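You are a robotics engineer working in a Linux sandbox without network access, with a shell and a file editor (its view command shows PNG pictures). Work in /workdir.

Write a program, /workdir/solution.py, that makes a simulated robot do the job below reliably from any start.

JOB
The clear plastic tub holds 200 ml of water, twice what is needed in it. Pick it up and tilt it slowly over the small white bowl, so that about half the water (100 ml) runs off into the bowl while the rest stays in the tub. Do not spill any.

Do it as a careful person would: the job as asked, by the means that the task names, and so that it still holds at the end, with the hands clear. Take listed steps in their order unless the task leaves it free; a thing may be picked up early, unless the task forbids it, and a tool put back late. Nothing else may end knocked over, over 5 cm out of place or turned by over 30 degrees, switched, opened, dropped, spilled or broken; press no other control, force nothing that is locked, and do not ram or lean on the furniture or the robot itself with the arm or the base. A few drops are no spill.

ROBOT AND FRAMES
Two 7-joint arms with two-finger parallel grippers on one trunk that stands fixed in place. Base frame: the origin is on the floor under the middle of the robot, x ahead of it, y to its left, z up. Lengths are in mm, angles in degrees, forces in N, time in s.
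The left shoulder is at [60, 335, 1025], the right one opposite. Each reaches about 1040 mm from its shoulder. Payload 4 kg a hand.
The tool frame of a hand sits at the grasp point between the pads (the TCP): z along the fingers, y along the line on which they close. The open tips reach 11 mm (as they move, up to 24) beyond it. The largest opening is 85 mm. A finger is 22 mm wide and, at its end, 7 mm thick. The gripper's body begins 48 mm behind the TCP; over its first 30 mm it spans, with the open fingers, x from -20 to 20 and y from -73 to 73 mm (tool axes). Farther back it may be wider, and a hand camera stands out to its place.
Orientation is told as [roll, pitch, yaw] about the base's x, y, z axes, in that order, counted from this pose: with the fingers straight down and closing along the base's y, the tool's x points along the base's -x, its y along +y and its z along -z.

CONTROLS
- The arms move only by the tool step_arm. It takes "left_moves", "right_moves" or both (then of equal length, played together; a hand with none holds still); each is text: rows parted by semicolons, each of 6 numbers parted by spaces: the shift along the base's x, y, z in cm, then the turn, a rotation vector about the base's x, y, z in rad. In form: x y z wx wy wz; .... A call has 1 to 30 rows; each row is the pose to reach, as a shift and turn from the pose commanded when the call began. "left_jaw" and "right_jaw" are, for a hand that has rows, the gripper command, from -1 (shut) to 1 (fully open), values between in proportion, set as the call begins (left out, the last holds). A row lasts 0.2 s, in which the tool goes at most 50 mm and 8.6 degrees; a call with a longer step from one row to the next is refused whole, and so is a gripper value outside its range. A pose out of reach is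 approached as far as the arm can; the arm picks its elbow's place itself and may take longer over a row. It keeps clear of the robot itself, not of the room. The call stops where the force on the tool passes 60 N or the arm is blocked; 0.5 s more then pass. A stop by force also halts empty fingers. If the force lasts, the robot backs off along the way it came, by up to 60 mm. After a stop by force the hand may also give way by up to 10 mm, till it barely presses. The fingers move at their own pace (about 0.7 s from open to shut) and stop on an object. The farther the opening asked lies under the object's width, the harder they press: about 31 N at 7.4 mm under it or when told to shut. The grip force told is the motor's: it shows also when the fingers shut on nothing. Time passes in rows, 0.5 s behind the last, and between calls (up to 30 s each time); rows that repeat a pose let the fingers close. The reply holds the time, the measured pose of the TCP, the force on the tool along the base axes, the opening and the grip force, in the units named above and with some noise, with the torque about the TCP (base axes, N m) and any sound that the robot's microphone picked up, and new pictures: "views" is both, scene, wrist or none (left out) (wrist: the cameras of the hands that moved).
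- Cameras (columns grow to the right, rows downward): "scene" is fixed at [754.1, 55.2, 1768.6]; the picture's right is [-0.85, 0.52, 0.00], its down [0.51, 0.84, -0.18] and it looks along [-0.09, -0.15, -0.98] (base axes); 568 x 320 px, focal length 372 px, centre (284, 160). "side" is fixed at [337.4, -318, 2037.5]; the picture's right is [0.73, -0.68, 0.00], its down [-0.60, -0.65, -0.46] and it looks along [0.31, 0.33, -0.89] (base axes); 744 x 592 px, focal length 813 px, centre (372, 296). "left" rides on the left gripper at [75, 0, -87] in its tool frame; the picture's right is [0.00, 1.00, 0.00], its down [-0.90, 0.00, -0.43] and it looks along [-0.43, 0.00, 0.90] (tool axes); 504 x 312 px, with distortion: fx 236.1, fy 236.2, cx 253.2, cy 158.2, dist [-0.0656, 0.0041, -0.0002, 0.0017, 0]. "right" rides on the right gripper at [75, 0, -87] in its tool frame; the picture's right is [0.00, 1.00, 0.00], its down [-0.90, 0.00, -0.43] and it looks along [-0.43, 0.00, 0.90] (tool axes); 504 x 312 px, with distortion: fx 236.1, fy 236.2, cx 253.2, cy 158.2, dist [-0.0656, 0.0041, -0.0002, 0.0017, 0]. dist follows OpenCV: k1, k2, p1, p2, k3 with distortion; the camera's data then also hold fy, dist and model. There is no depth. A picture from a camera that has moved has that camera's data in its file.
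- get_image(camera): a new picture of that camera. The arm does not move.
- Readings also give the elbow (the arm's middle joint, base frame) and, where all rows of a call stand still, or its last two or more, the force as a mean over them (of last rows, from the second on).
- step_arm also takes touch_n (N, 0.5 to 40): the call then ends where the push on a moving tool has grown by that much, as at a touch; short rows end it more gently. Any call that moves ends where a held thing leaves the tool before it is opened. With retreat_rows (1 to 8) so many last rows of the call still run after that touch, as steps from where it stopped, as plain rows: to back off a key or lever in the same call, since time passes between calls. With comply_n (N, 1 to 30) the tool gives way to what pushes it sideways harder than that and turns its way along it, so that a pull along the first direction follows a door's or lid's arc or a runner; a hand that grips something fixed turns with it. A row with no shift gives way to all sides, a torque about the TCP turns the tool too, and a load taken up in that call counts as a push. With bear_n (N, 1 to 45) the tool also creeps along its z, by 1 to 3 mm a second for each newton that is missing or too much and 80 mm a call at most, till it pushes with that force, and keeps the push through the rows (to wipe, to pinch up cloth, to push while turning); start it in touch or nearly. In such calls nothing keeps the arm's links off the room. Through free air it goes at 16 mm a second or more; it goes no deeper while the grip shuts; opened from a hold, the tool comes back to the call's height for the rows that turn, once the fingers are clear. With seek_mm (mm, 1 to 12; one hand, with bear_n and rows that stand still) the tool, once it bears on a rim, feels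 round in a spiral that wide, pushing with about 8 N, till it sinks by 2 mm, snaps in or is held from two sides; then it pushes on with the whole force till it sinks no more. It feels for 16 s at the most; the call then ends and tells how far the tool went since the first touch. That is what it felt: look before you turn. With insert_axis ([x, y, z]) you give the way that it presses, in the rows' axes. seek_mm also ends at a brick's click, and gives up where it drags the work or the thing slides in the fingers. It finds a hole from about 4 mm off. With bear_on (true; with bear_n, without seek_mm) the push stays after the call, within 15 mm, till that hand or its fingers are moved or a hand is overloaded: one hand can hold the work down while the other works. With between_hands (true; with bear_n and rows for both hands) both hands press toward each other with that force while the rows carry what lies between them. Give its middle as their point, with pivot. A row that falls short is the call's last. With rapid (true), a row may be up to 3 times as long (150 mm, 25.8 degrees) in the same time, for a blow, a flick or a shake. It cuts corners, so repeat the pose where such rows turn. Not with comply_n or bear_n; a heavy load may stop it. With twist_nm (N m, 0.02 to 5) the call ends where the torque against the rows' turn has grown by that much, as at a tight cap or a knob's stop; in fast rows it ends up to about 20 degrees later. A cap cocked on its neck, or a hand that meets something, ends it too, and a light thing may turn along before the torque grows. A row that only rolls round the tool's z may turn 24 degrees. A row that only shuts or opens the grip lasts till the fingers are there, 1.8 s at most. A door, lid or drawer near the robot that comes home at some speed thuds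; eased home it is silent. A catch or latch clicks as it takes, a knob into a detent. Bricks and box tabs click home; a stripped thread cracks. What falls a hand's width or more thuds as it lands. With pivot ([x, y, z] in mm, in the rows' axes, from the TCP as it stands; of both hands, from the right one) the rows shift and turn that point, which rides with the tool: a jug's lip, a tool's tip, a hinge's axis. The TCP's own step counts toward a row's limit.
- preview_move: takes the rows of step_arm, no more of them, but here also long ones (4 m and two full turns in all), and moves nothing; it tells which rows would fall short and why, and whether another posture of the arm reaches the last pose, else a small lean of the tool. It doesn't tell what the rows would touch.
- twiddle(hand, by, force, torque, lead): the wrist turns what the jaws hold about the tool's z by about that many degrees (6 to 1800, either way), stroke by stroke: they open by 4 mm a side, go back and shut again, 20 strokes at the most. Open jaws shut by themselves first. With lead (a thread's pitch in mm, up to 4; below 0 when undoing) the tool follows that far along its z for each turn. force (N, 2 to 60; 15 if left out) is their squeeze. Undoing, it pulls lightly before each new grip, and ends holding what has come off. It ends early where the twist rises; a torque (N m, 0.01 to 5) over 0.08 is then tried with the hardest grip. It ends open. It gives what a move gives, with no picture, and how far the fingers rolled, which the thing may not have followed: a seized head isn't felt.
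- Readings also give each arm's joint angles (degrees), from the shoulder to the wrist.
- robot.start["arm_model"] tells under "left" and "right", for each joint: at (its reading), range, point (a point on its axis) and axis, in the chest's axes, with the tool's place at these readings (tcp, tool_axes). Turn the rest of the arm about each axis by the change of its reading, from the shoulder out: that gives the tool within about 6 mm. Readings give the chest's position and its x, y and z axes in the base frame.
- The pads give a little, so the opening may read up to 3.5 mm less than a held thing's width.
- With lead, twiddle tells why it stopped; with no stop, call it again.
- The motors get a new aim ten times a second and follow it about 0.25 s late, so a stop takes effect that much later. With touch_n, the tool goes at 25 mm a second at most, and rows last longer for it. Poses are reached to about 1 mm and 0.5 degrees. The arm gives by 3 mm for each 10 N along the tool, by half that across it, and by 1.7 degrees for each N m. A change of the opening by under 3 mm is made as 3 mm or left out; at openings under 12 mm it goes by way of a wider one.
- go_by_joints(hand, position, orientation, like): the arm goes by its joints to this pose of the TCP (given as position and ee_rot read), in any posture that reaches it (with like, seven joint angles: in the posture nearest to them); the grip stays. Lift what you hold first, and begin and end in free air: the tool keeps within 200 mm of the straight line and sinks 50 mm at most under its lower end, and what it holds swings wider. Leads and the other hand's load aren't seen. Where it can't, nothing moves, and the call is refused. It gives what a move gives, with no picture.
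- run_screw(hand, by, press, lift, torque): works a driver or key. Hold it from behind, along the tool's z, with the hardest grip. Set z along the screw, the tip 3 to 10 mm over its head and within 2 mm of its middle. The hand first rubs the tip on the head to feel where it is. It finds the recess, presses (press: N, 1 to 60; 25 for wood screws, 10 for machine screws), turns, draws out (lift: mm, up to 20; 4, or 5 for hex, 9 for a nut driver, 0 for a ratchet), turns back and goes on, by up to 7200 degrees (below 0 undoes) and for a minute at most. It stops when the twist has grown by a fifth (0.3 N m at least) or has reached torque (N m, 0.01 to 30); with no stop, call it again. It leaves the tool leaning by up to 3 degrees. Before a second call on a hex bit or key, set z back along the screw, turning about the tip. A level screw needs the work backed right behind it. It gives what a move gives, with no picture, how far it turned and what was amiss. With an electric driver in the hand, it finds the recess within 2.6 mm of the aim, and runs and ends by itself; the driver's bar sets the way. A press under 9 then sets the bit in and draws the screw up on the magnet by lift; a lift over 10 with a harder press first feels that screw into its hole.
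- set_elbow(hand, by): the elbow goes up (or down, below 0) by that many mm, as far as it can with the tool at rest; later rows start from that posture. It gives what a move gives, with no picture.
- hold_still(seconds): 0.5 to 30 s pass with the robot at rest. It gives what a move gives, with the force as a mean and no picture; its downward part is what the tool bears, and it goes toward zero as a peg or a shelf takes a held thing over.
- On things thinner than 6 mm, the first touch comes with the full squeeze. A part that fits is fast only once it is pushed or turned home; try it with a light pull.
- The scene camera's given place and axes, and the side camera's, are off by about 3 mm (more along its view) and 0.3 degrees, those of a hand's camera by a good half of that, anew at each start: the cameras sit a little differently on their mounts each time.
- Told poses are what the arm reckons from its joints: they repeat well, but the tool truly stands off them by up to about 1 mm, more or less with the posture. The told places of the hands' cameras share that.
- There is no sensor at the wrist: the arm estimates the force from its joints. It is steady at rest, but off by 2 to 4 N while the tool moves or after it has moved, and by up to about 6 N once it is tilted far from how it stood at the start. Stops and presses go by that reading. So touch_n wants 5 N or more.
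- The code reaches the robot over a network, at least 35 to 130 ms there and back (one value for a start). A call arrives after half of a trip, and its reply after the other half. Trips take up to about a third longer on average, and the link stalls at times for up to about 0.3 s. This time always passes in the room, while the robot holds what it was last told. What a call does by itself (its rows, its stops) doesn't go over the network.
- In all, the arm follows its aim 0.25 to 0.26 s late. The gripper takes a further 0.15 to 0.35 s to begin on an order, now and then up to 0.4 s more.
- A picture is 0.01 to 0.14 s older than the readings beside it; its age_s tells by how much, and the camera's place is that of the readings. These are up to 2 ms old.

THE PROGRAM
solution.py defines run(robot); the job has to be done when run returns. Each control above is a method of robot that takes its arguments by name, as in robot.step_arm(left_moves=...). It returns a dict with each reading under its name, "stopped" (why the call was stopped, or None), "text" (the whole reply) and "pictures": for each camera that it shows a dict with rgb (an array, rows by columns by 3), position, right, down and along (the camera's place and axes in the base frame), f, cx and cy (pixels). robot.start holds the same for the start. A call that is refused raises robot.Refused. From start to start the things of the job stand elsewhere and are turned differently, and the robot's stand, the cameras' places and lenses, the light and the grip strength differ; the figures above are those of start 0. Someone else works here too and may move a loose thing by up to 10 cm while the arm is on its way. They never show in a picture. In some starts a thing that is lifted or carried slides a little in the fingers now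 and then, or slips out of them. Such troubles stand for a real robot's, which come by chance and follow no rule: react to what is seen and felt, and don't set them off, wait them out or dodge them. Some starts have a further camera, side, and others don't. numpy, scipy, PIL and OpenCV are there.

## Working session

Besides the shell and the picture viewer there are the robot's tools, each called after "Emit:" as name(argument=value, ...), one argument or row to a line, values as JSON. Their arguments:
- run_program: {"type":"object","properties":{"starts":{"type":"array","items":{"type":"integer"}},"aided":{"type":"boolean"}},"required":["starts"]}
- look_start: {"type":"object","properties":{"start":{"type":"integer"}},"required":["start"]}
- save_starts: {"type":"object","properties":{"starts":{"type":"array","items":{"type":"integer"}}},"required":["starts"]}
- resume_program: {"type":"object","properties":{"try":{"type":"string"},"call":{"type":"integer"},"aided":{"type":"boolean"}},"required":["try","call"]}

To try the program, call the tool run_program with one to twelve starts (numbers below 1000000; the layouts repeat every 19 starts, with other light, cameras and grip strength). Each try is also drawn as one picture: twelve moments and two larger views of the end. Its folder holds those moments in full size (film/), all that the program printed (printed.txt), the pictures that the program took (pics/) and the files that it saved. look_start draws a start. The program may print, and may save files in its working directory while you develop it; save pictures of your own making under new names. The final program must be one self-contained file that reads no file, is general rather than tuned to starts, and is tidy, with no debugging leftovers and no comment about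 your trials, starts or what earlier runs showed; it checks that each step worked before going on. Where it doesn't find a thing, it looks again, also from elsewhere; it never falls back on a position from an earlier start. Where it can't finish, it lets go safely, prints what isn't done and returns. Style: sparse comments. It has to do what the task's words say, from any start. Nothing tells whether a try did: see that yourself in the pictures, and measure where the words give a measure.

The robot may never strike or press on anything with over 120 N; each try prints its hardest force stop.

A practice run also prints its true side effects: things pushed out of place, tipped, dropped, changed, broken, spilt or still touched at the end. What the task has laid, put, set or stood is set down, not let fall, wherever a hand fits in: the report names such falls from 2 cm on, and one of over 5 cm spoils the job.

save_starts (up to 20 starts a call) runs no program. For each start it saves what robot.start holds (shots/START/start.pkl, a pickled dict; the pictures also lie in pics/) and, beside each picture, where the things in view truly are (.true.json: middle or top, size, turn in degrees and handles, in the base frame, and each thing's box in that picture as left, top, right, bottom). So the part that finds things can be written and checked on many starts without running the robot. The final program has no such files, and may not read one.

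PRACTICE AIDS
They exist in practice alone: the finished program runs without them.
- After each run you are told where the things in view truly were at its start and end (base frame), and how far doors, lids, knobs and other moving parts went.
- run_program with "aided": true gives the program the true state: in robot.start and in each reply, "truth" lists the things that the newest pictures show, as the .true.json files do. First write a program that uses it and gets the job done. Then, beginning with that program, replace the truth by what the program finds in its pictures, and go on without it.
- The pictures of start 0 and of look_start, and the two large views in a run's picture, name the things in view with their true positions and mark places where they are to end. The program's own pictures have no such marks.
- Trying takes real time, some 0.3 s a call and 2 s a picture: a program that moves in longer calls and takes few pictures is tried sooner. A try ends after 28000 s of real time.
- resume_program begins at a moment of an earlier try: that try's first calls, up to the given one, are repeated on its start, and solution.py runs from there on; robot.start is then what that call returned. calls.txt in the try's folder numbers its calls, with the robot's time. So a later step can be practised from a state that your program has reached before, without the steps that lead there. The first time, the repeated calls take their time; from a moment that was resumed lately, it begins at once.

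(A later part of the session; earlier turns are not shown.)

View /workdir/work/m_scene.png

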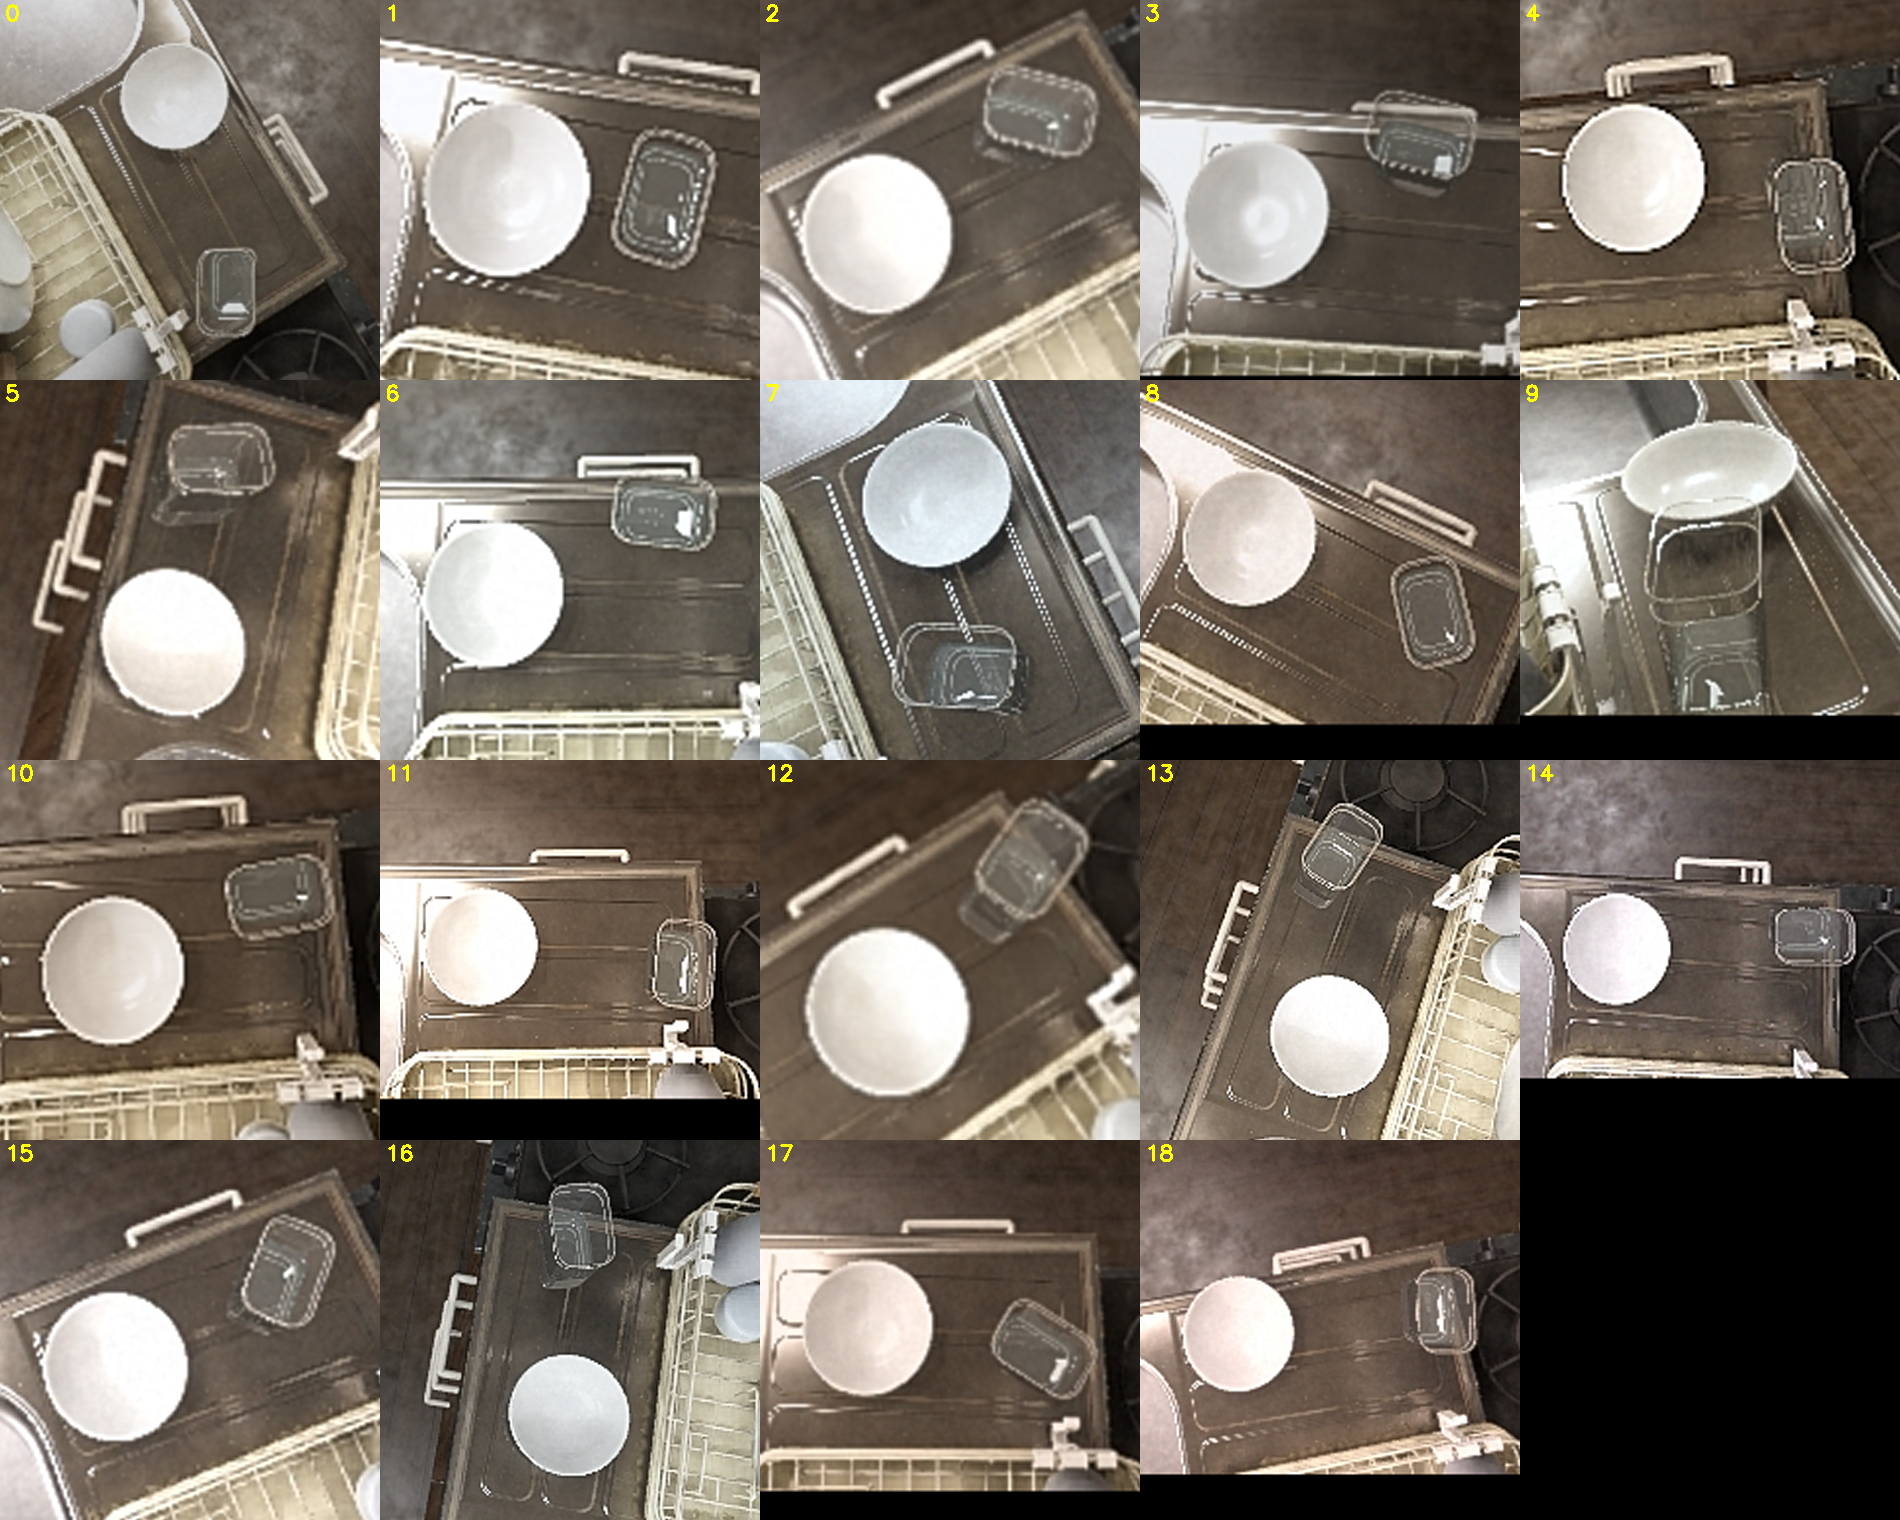

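View /workdir/work/m_side.png

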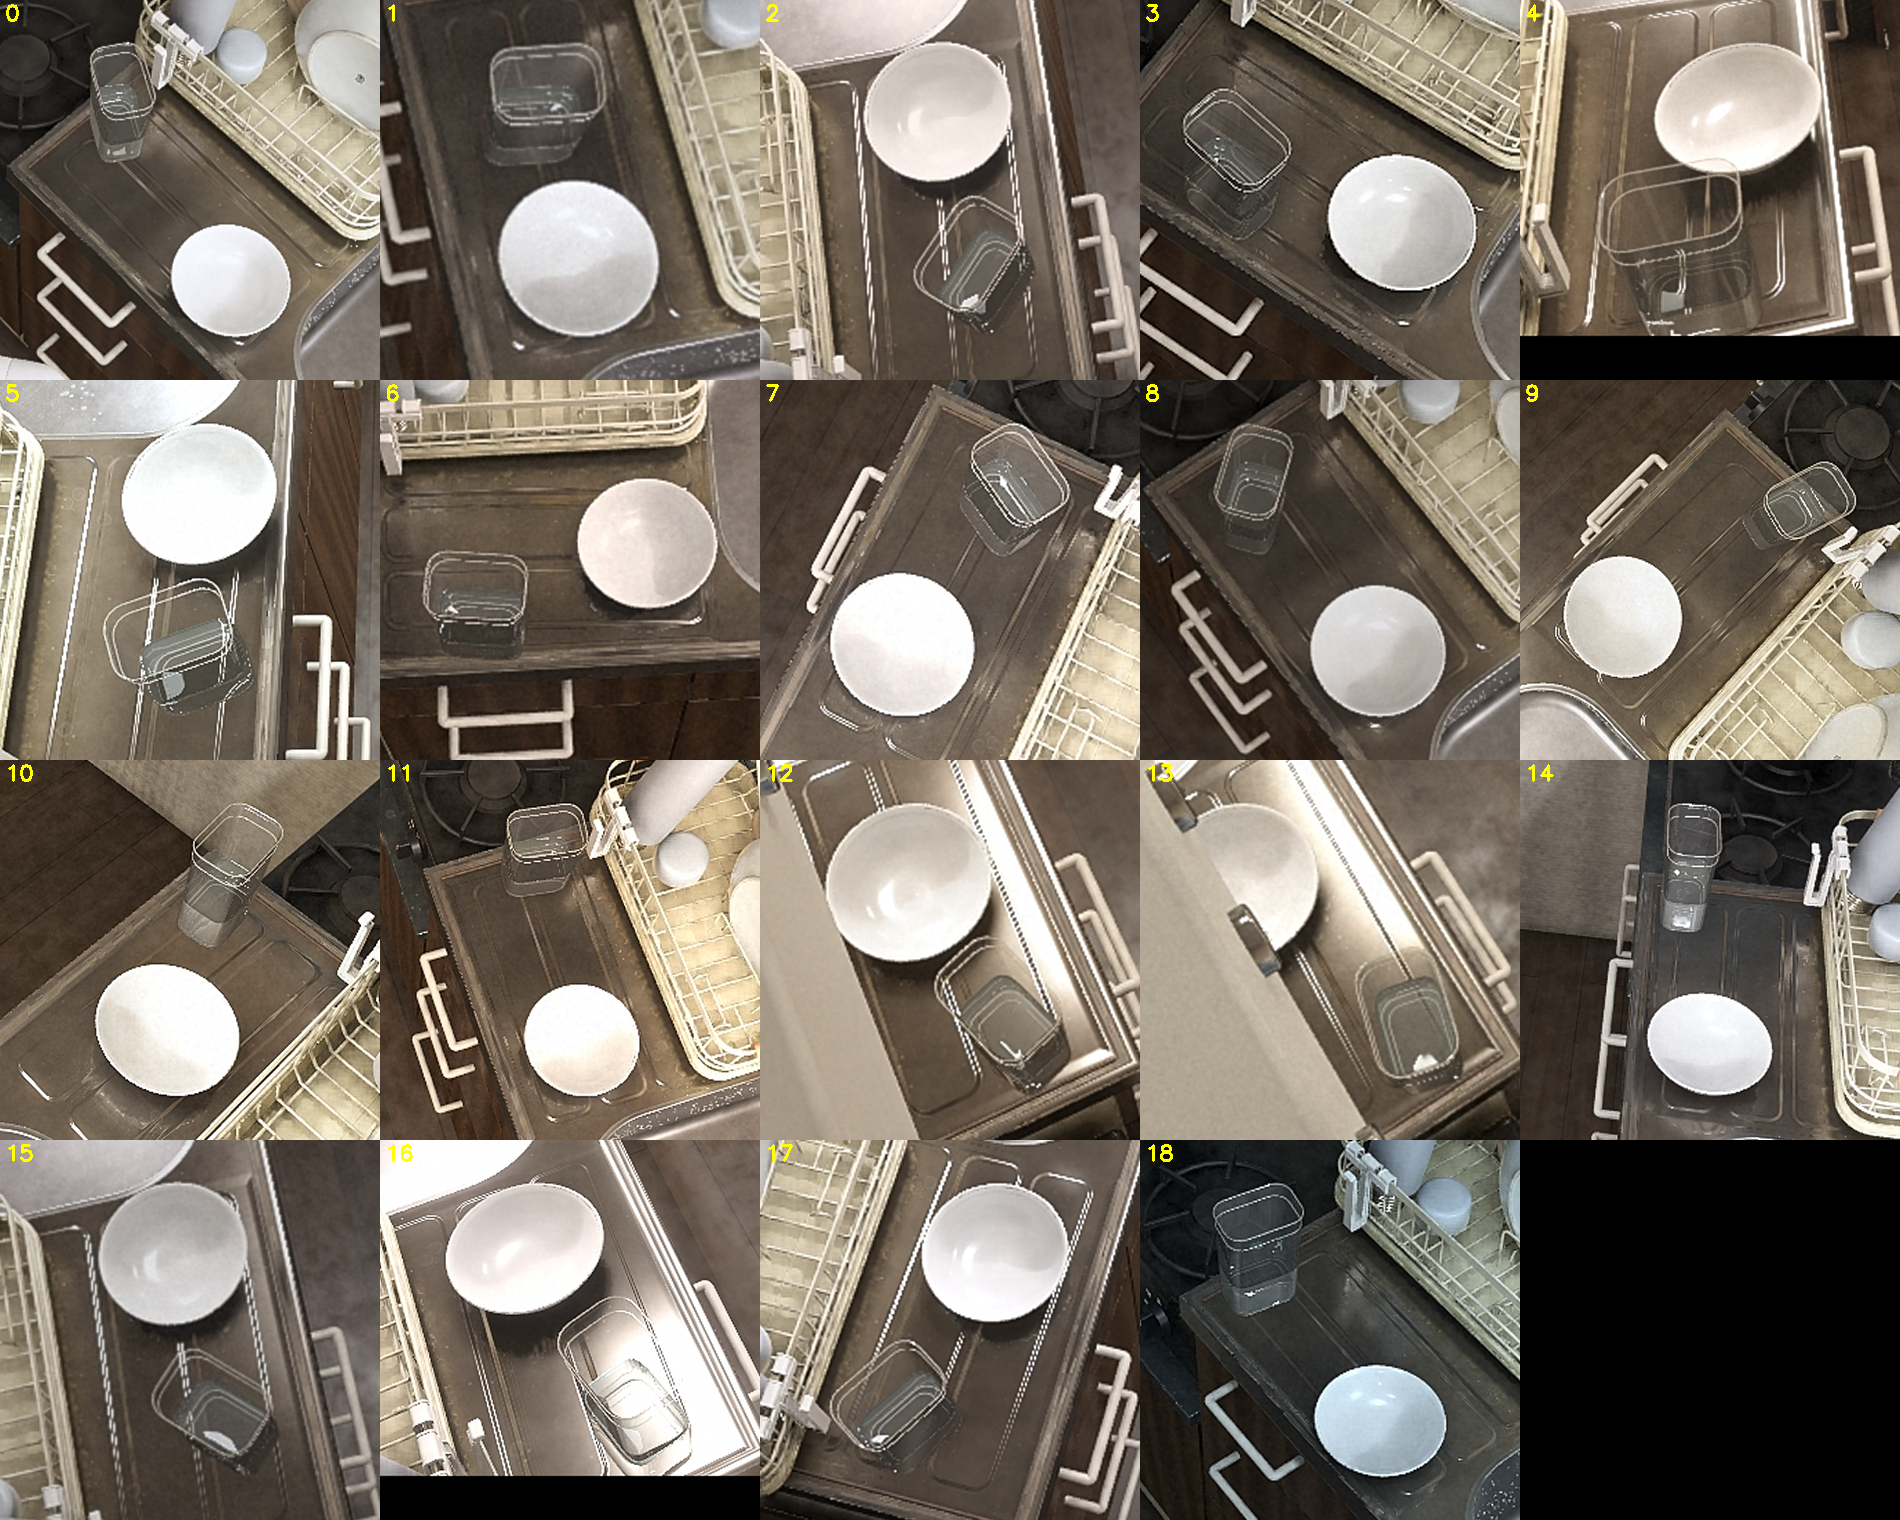

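```bash
cd /workdir; cat > work/lib0.py <<'E'
import numpy as np, cv2, pickle
from scipy.spatial.transform import Rotation as Rot, Slerp
R0=np.diag([-1.,1,-1])
def rot(v): return Rot.from_rotvec(v).as_matrix()
def rpy2R(a): return Rot.from_euler('xyz',a,degrees=True).as_matrix()@R0
def R2rpy(R): return Rot.from_matrix(R@R0).as_euler('xyz',degrees=True)
def aim(yaw,pitch):
    y,p=np.radians([yaw,pitch])
    z=np.array([np.cos(y)*np.cos(p),np.sin(y)*np.cos(p),-np.sin(p)])
    yy=np.array([np.sin(y),-np.cos(y),0])
    return np.column_stack([np.cross(yy,z),yy,z])
class Hand:
    def __init__(s,robot,name):
        s.r=robot;s.n=name;s.last=robot.start;s.sync()
    def sync(s):
        s.p=np.array(s.last[s.n+'_position']);s.R=rpy2R(s.last[s.n+'_ee_rot'])
    def joints(s,p,R,like=None):
        kw={} if like is None else {'like':[float(x) for x in like]}
        s.last=s.r.go_by_joints(hand=s.n,position=[float(x) for x in p],orientation=[float(x) for x in R2rpy(R)],**kw)
        s.p=np.array(p,float);s.R=R
        return s.last
    def rows(s,poses,jaw=None,**kw):
        for i in range(0,len(poses),30):
            ch=poses[i:i+30]
            t='; '.join(' '.join('%.5f'%x for x in np.r_[(p-s.p)/10,Rot.from_matrix(R@s.R.T).as_rotvec()]) for p,R in ch)
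            a={s.n+'_moves':t}
            if jaw is not None:a[s.n+'_jaw']=jaw
            k=dict(kw)
            if i+30<len(poses):k.pop('views',None)
            s.last=s.r.step_arm(**a,**k)
            s.p,s.R=np.array(ch[-1][0],float),ch[-1][1]
            if s.last['stopped']:
                print('STOP',s.last['stopped']);s.sync();break
        return s.last
    def move(s,p,R=None,mm=25,deg=5,hold=0,**kw):
        R=s.R if R is None else R
        p=np.array(p,float)
        w=Rot.from_matrix(R@s.R.T).as_rotvec()
        n=int(max(1,np.ceil(np.linalg.norm(p-s.p)/mm),np.ceil(np.degrees(np.linalg.norm(w))/deg)))
        return s.rows([(s.p+(p-s.p)*t,rot(w*t)@s.R) for t in np.arange(1,n+1)/n]+[(p,R)]*hold,**kw)
E
cat work/lib0.py > solution.py; cat >> solution.py <<'E'
def run(robot):
    T={t['name']:t for t in robot.start['truth']} if isinstance(robot.start['truth'],list) else robot.start['truth']
    print(robot.start['truth'])
    tub=T['food tub'];bowl=T['small bowl']
    c=np.array(tub['centre']);yaw=(tub['yaw']+90)%180-90
    L=Hand(robot,'left')
    log=[]
    def note(r,tag):
        print('##',tag);print(r['text']);print(r.get('truth'));log.append((tag,r))
    R=aim(yaw,45)
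    g=np.array([c[0],c[1],880.])
    note(L.joints(g-R[:,2]*220,R),'joints')
    note(robot.get_image(camera='left'),'img')
    for dy,pit,d in((0,45,130),(30,30,130),(-35,30,130),(0,10,130),(0,20,90)):
        R=aim(yaw+dy,pit)
        note(L.move(g-R[:,2]*d,R,views='wrist'),'view')
    R=aim(yaw,20)
    f=np.array([np.cos(np.radians(yaw)),np.sin(np.radians(yaw)),0])
    g=g-f*12
    note(L.move(g,R,mm=10,views='both'),'at')
    note(L.move(g,R,hold=6,jaw=-1,views='wrist'),'grip')
    note(robot.hold_still(seconds=2),'still')
    note(L.move(g+[0,0,30],R,mm=5,views='both'),'lift')
    note(robot.hold_still(seconds=2),'still')
    note(L.move(g,R,mm=5),'down')
    note(L.move(g,R,hold=6,jaw=1),'open')
    note(L.move(g-R[:,2]*120,R,views='wrist'),'back')
    pickle.dump(log,open('log.pkl','wb'))
E
```

```text
(no output)
```

Emit:
run_program(
  starts=[1],
  aided=true,
)

```text
start 1: the program ran to its end; ended at 37 s after 15 calls; force stops 0; side effects: none; picture: runs/002_start1/film.png
truly, at the start (base frame, mm): food tub middle [879.0, 89.0, 867.0], turned 173.0 degrees; small bowl middle [888.0, -36.0, 821.0], turned 98.0 degrees
truly, at the end (base frame, mm): food tub middle [879.0, 89.0, 867.0], turned 173.0 degrees; small bowl middle [888.0, -36.0, 821.0], turned 98.0 degrees; cup peg middle [992.0, 198.0, 886.0], turned -90.0 degrees; top sink drawer middle [964.0, 80.0, 666.0], slid to 0.0 (shut 0.0, open 340.0); flask cap middle [1080.0, 153.0, 849.0], turned -90.0 degrees; vacuum flask middle [1073.0, 209.0, 967.0], turned 153.0 degrees; dish rack middle [1120.0, 82.0, 903.0], turned -90.0 degrees; deep plate middle [1111.0, 5.0, 941.0], turned -86.0 degrees; drip tray middle [1110.0, 80.0, 817.0], turned -90.0 degrees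; right burner knob middle [804.0, 361.0, 625.0], turned to 0.0 degrees (shut 0.0, open 150.0); deep plate middle [1150.0, 6.0, 943.0], turned -87.0 degrees; drip tray spout middle [1102.0, -110.0, 805.0], turned to -0.0 degrees (shut -30.0, open 30.0)
truly, parts that move: top sink drawer slides from 0 (shut) to 340 (open) mm: 0 at the start, 0 to 0 on the way, 0 at the end; drip tray spout turns from -30 (shut) to 30 (open) degrees: -0 at the start, -0 to -0 on the way, -0 at the end; right burner knob turns from 0 (shut) to 150 (open) degrees: 0 at the start, 0 to 0 on the way, 0 at the end; heater spout turns from 0 (shut) to 16 (open) degrees: 0 at the start, 0 to 0 on the way, 0 at the end; middle sink drawer slides from 0 (shut) to 340 (open) mm: 0 at the start, 0 to 0 on the way, 0 at the end
1
left_joint angles: [11.3, 50.1, -20.6, 105.9, -27.8, -52.0, 27.6]
left_elbow: [375.9, 272.9, 1296.8]
right_position: [354.2, -126.0, 1161.9]
right_ee_rot: [0.1, 0.1, 0.0]
right_ft_force: [0.7, -0.9, -0.8]
right_torque: [0.18, 0.08, 0.1]
right_gripper_width: 85.2
right_grip_force: 0.1
right_joint angles: [30.3, 6.2, -4.8, 78.6, 0.4, 95.1, 145.0]
right_elbow: [102.0, -311.9, 1443.1]
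left joints allow a turn about the tool's z of: [340.0, -320.0]
chest position: [0.2, -0.1, 1024.7]
chest axes: [[1.0, 0.0, 0.0], [0.0, 1.0, 0.0], [0.0, 0.0, 1.0]]
[{'name': 'food tub', 'centre': [879.0, 89.0, 867.0], 'size': [89.0, 61.0, 135.0], 'yaw': 173.0, 'tilt': 0, 'foot_top_z': [800.0, 935.0]}, {'name': 'small bowl', 'centre': [888.0, -36.0, 821.0], 'size': [133.0, 131.0, 42.0], 'yaw': 98.0, 'tilt': 0, 'foot_top_z': [800.0, 842.0]}, {'name': 'cup peg', 'centre': [992.0, 198.0, 886.0], 'size': [70.0, 35.0, 93.0], 'yaw': -90.0, 'tilt': 0, 'foot_top_z': [839.0, 932.0]}, {'name': 'top sink drawer', 'centre': [964.0, 80.0, 666.0], 'handles': [[756.0, 102.0, 723.0]], 'moves': 'slides', 'axis': [-1.0, 0.0, 0.0], 'now': 0.0, 'shut_open': [0.0, 340.0]}, {'name': 'flask cap', 'centre': [1080.0, 153.0, 849.0], 'size': [63.0, 63.0, 36.0], 'yaw': -90.0, 'tilt': 0, 'foot_top_z': [830.0, 867.0]}, {'name': 'vacuum flask', 'centre': [1073.0, 209.0, 967.0], 'size': [69.0, 69.0, 262.0], 'yaw': 153.0, 'tilt': 163, 'foot_top_z': [828.0, 1106.0]}, {'name': 'dish rack', 'centre': [1120.0, 82.0, 903.0], 'size': [392.0, 241.0, 182.0], 'yaw': -90.0, 'tilt': 0, 'foot_top_z': [812.0, 994.0], 'handles': [[1120.0, -105.0, 923.0], [1120.0, 270.0, 923.0]]}, {'name': 'deep plate', 'centre': [1111.0, 5.0, 941.0], 'size': [218.0, 216.0, 31.0], 'yaw': -86.0, 'tilt': 96, 'foot_top_z': [831.0, 1051.0]}, {'name': 'drip tray', 'centre': [1110.0, 80.0, 817.0], 'size': [387.0, 218.0, 35.0], 'yaw': -90.0, 'tilt': 0, 'foot_top_z': [800.0, 835.0]}, {'name': 'right burner knob', 'centre': [804.0, 361.0, 625.0], 'handles': [[793.0, 361.0, 625.0]], 'moves': 'turns', 'axis': [-1.0, 0.0, 0.0], 'pivot': [815.0, 361.0, 625.0], 'now': 0.0, 'shut_open': [0.0, 150.0]}, {'name': 'deep plate', 'centre': [1150.0, 6.0, 943.0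], 'size': [214.0, 216.0, 32.0], 'yaw': -87.0, 'tilt': 94, 'foot_top_z': [834.0, 1052.0]}, {'name': 'drip tray spout', 'centre': [1102.0, -110.0, 805.0], 'handles': [[1102.0, -126.0, 809.0]], 'moves': 'turns', 'axis': [0.0, 0.0, 1.0], 'pivot': [1102.0, -78.0, 806.0], 'now': -0.0, 'shut_open': [-30.0, 30.0]}]
```

```bash
cd /workdir; ls -R runs/002_start1; cat runs/002_start1/calls.txt | cut -c1-200; sed -n 1,24p runs/002_start1/printed.txt | cut -c1-400; grep -E "^##|left_(pos|ee|ft|tor|grip|joint )" runs/002_start1/printed.txt | tail -64
```

```text
runs/002_start1:
calls.txt
film
film.png
log.pkl
pics
printed.txt
solution.py

runs/002_start1/film:
00_0s.png
01_8s.png
02_8s.png
03_15s.png
04_21s.png
05_21s.png
06_26s.png
07_26s.png
08_28s.png
09_35s.png
10_35s.png
11_37s.png

runs/002_start1/pics:
000_left.json
000_left.png
000_right.json
000_right.png
000_scene.json
000_scene.png
000_side.json
000_side.png
003_left.json
003_left.png
004_left.json
004_left.png
005_left.json
005_left.png
006_left.json
006_left.png
008_left.json
008_left.png
009_left.json
009_left.png
010_left.json
010_left.png
010_scene.json
010_scene.png
011_left.json
011_left.png
014_left.json
014_left.png
014_scene.json
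014_scene.png
019_left.json
019_left.png
1 7.8 s go_by_joints
2 7.9 s get_image
3 9.3 s step_arm
4 11.3 s step_arm
5 14.9 s step_arm
6 17.6 s step_arm
7 18.6 s step_arm
8 20.9 s step_arm
9 23.5 s step_arm
10 26.1 s hold_still
11 27.9 s step_arm
12 30.5 s hold_still
13 32.3 s step_arm
14 34.9 s step_arm
15 36.5 s step_arm
[{'name': 'food tub', 'centre': [879.0, 89.0, 867.0], 'size': [89.0, 61.0, 135.0], 'yaw': 173.0, 'tilt': 0, 'foot_top_z': [800.0, 935.0]}, {'name': 'small bowl', 'centre': [888.0, -36.0, 821.0], 'size': [133.0, 131.0, 42.0], 'yaw': 98.0, 'tilt': 0, 'foot_top_z': [800.0, 842.0]}]
## joints
time_s: 7.8
left_position: [724.2, 108.2, 1035.3]
left_ee_rot: [0.0, 45.2, 173.1]
left_ft_force: [-2.5, -0.4, -0.3]
left_torque: [0.08, -0.47, -0.05]
left_gripper_width: 85.2
left_grip_force: 0.0
left_joint angles: [47.7, 32.5, 38.8, 88.0, -25.4, 22.1, 5.2]
left_elbow: [218.9, 164.9, 1377.9]
right_position: [354.1, -126.0, 1162.0]
right_ee_rot: [0.1, 0.0, 0.0]
right_ft_force: [0.9, -0.1, -0.6]
right_torque: [0.05, 0.09, 0.11]
right_gripper_width: 85.2
right_grip_force: 0.0
right_joint angles: [30.3, 6.2, -4.8, 78.6, 0.4, 95.1, 145.0]
right_elbow: [102.1, -312.1, 1443.2]
chest position: [0.2, -0.1, 1024.7]
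chest axes: [[1.0, 0.0, 0.0], [0.0, 1.0, 0.0], [0.0, 0.0, 1.0]]
[{'name': 'food tub', 'centre': [879.0, 89.0, 867.0], 'size': [89.0, 61.0, 135.0], 'yaw': 173.0, 'tilt': 0, 'foot_top_z': [800.0, 935.0]}, {'name': 'small bowl', 'centre': [888.0, -36.0, 821.0], 'size': [133.0, 131.0, 42.0], 'yaw': 98.0, 'tilt': 0, 'foot_top_z': [800.0, 842.0]}, {'name': 'cup peg', 'centre': [992.0, 198.0, 886.0], 'size': [70.0, 35.0, 93.0], 'yaw': -90.0, 'tilt': 0, 'foot_top_z': 
## img
taken
## at
left_position: [867.0, 90.2, 880.1]
left_ee_rot: [-0.3, 70.1, 172.7]
left_ft_force: [-2.6, -0.6, 1.0]
left_torque: [0.14, -0.37, 0.03]
left_gripper_width: 85.2
left_grip_force: 0.1
left_joint angles: [12.0, 61.9, -17.1, 81.8, -27.9, -39.3, 32.5]
## grip
left_position: [867.2, 90.3, 880.3]
left_ee_rot: [-0.1, 70.1, 172.8]
left_ft_force: [-2.7, -0.6, 1.1]
left_torque: [0.12, -0.4, -0.01]
left_gripper_width: 58.0
left_grip_force: 35.6
left_joint angles: [12.0, 61.9, -17.1, 81.8, -27.8, -39.3, 32.4]
## still
left_position: [867.2, 90.3, 880.3]
left_ee_rot: [-0.1, 70.1, 172.9]
left_ft_force: [-2.6, -0.5, 1.0]
left_torque: [0.12, -0.42, -0.02]
left_gripper_width: 58.0
left_grip_force: 35.8
left_joint angles: [12.0, 61.9, -17.1, 81.8, -27.8, -39.3, 32.4]
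## lift
left_position: [866.7, 90.4, 909.9]
left_ee_rot: [-0.1, 70.0, 172.8]
left_ft_force: [-3.6, -1.3, -2.4]
left_torque: [0.23, -0.38, 0.0]
left_gripper_width: 58.0
left_grip_force: 35.2
left_joint angles: [11.8, 58.6, -17.3, 82.2, -30.6, -37.0, 34.9]
## still
left_position: [866.8, 90.4, 909.9]
left_ee_rot: [-0.1, 70.0, 172.9]
left_ft_force: [-3.5, -1.2, -2.3]
left_torque: [0.23, -0.35, -0.02]
left_gripper_width: 58.0
left_grip_force: 35.4
left_joint angles: [11.9, 58.6, -17.3, 82.1, -30.6, -37.0, 34.9]
## down
left_position: [867.4, 90.7, 880.4]
left_ee_rot: [-0.1, 70.1, 172.8]
left_ft_force: [-3.0, -1.3, -1.4]
left_torque: [0.22, -0.38, 0.22]
left_gripper_width: 58.0
left_grip_force: 35.6
left_joint angles: [11.7, 62.0, -17.5, 81.7, -27.8, -39.4, 32.8]
## open
left_position: [866.8, 90.6, 880.4]
left_ee_rot: [-0.1, 70.1, 172.9]
left_ft_force: [-3.2, -1.4, 0.9]
left_torque: [0.33, -0.33, 0.14]
left_gripper_width: 85.2
left_grip_force: 0.0
left_joint angles: [11.8, 61.9, -17.5, 81.9, -27.8, -39.5, 32.7]
## back
left_position: [754.7, 103.9, 921.0]
left_ee_rot: [0.0, 70.1, 172.9]
left_ft_force: [-3.4, -1.4, -0.1]
left_torque: [0.38, -0.44, 0.21]
left_gripper_width: 85.2
left_grip_force: 0.1
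left_joint angles: [11.3, 50.1, -20.6, 105.9, -27.8, -52.0, 27.6]
```

View /workdir/runs/002_start1/film.png

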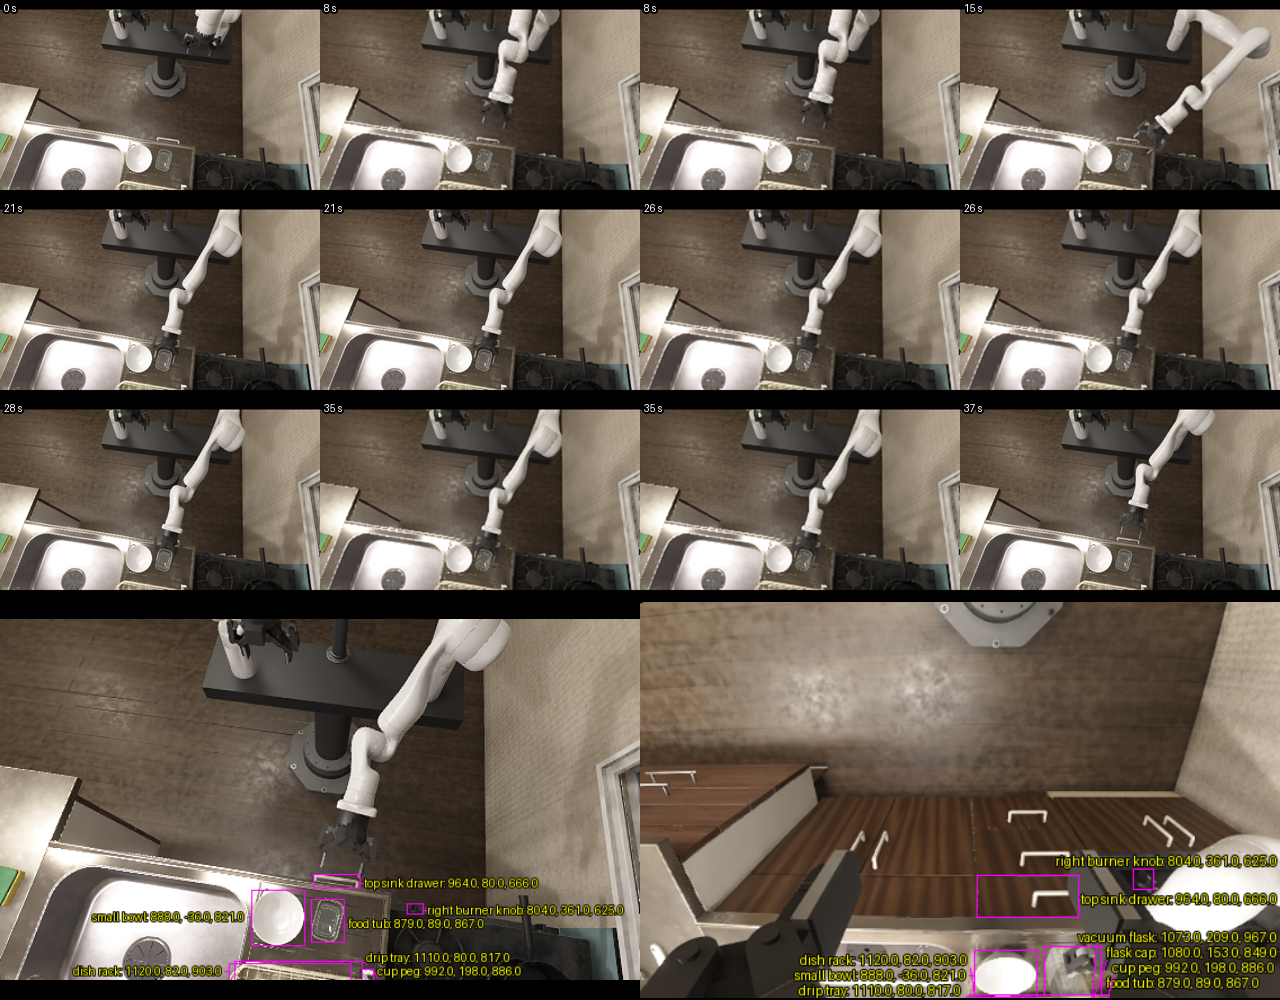

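```bash
cd /workdir; cat > work/tile.py <<'E'
import sys,cv2,numpy as np,os
out=sys.argv[1];cols=int(sys.argv[2]);sc=float(sys.argv[3]);fs=sys.argv[4:]
ims=[]
for f in fs:
    im=cv2.imread(f)
    h=int(312*sc);w=int(504*sc)
    k=min(h/im.shape[0],w/im.shape[1])
    im=cv2.resize(im,None,fx=k,fy=k,interpolation=cv2.INTER_CUBIC if k>1 else cv2.INTER_AREA)
    o=np.zeros((h,w,3),np.uint8);o[:im.shape[0],:im.shape[1]]=im[:h,:w]
    cv2.putText(o,os.path.basename(f)[:-4],(4,14),0,0.5,(0,255,255),1);ims.append(o)
while len(ims)%cols:ims.append(np.zeros_like(ims[0]))
cv2.imwrite(out,np.vstack([np.hstack(ims[i:i+cols]) for i in range(0,len(ims),cols)]))
E
P=runs/002_start1/pics; python3 work/tile.py work/t.png 3 1.3 $P/00[345689]_left.png $P/01[014]_left.png
```

```text
(no output)
```

View /workdir/work/t.png

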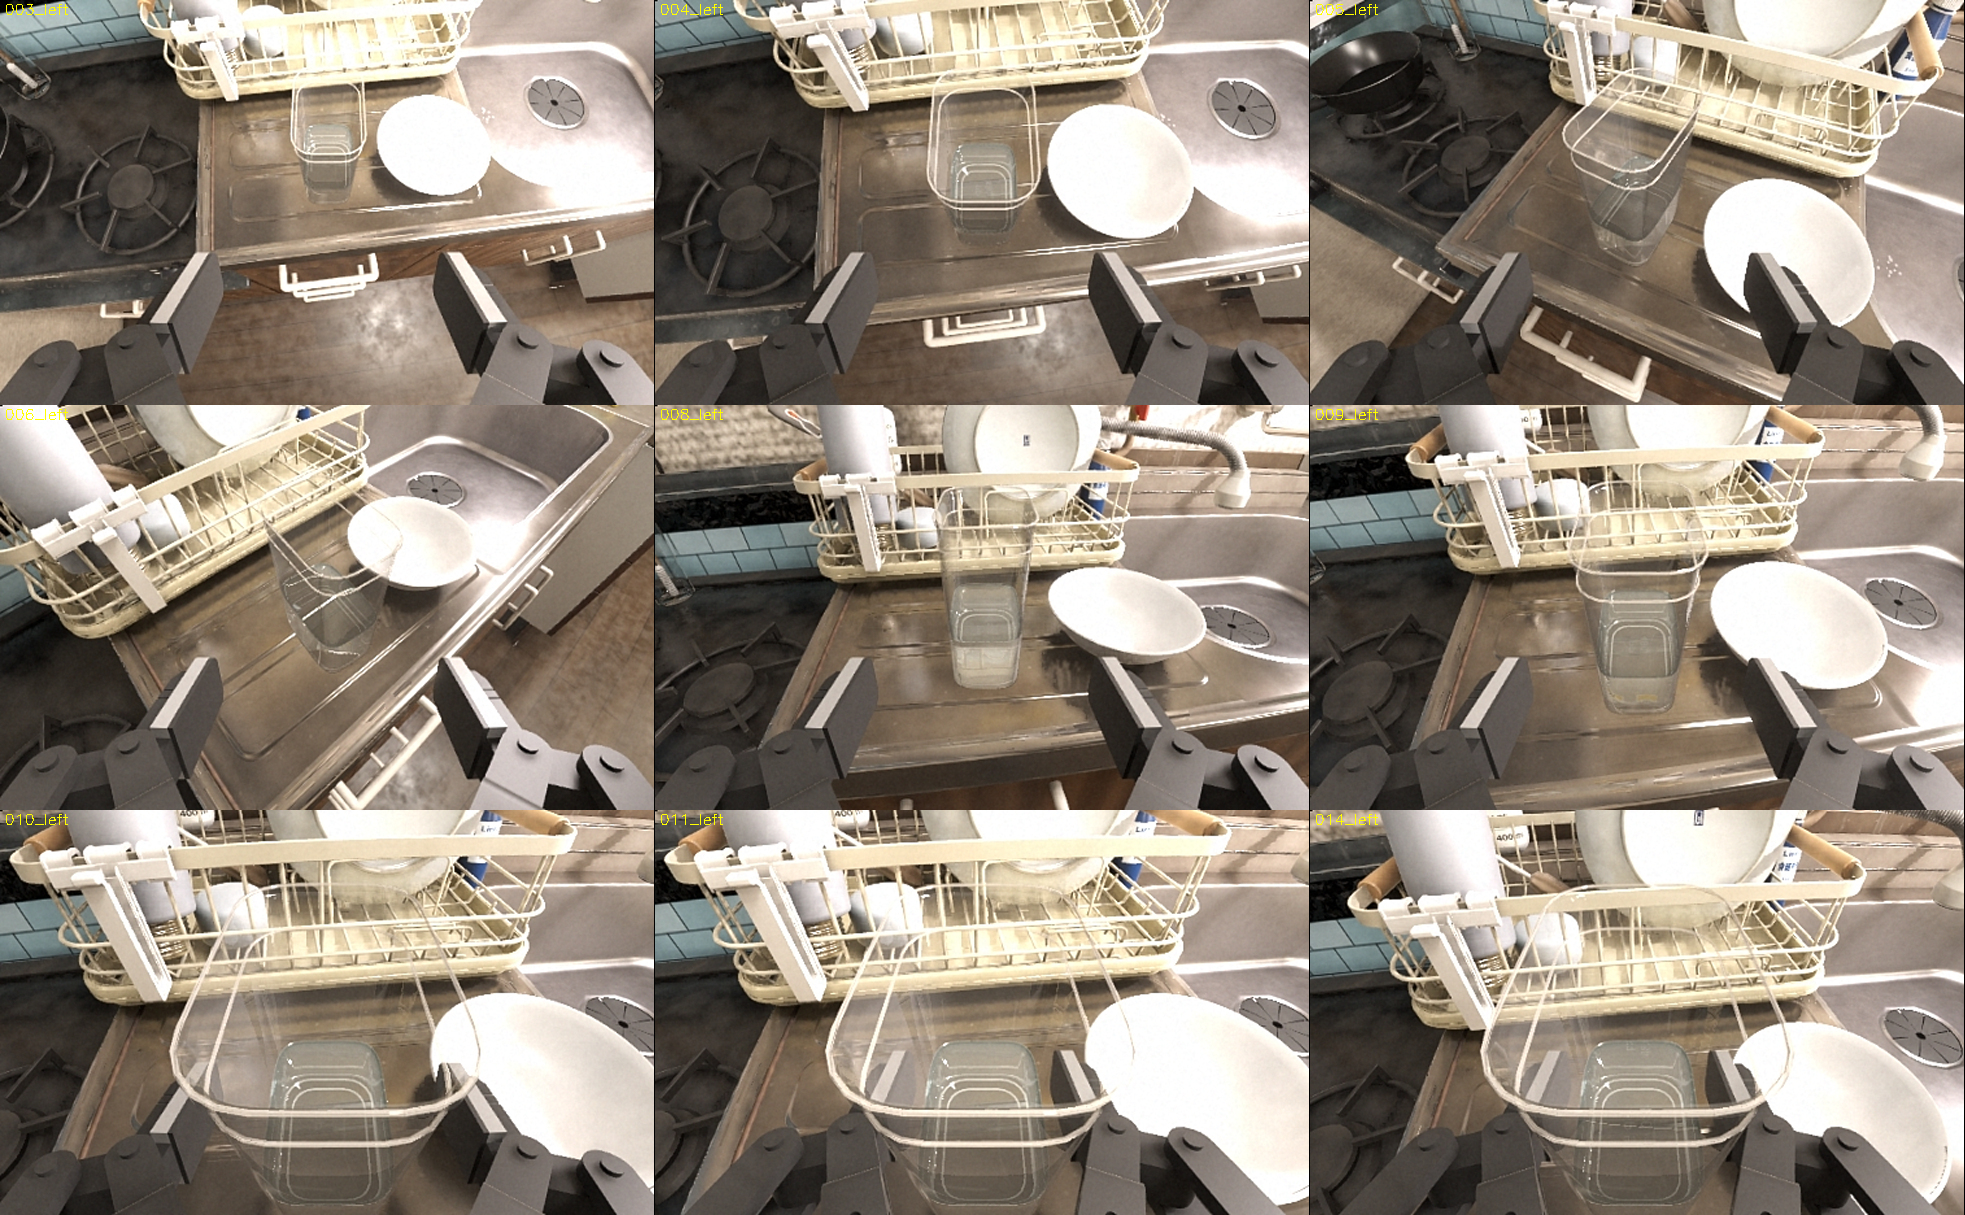

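```bash
cd /workdir; cat > work/cam.py <<'E'
import numpy as np,cv2,json
def load(f):
    d=json.load(open(f[:-4]+'.json'));d={k:(np.array(v) if isinstance(v,list) else v) for k,v in d.items()}
    d['rgb']=cv2.imread(f)[:,:,::-1].copy();return d
def proj(c,P):
    d=np.asarray(P,float)-c['position']
    z=d@c['along'];x=d@c['right']/z;y=d@c['down']/z
    if 'dist' in c:
        k1,k2,p1,p2,k3=c['dist'];r=x*x+y*y;g=1+k1*r+k2*r*r+k3*r**3
        x,y=x*g+2*p1*x*y+p2*(r+2*x*x),y*g+p1*(r+2*y*y)+2*p2*x*y
    return np.stack([c['cx']+c['f']*x,c['cy']+c.get('fy',c['f'])*y],-1)
def rrect(a,b,r,n=12):
    P=[]
    for k,(sx,sy) in enumerate(((1,1),(-1,1),(-1,-1),(1,-1))):
        t=np.linspace(0,np.pi/2,n)+k*np.pi/2
        P.append(np.c_[sx*(a-r)+r*np.cos(t),sy*(b-r)+r*np.sin(t)])
    return np.vstack(P)
def place(P,z,x,y,yaw):
    c,s=np.cos(np.radians(yaw)),np.sin(np.radians(yaw))
    return np.c_[x+c*P[:,0]-s*P[:,1],y+s*P[:,0]+c*P[:,1],np.full(len(P),z)]
def zoom(c,box,k,curves=(),gain=1):
    l,t,r,b=box
    im=cv2.resize(c['rgb'][t:b,l:r],None,fx=k,fy=k,interpolation=cv2.INTER_CUBIC)[:,:,::-1].copy()
    for P,col in curves:
        u=(proj(c,P)-[l,t]+0.5)*k-0.5
        cv2.polylines(im,[np.round(u*16).astype(np.int32)],True,col,1,cv2.LINE_AA,4)
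    return im
E
python3 - <<'E'
import sys;sys.path.insert(0,'work')
from cam import *
P='runs/002_start1/pics/'
a=load(P+'008_left.png');b=load(P+'011_left.png');c=load(P+'005_left.png')
cv=[(place(rrect(44.5,30.5,15),935,879,89,173),(0,0,255)),(place(rrect(40,26,12),800,879,89,173),(0,0,255))]
cv2.imwrite('work/t.png',np.hstack([zoom(a,(200,50,310,230),5),zoom(a,(200,50,310,230),5,cv),zoom(c,(185,40,310,220),5)]))
E
```

```text
(no output)
```

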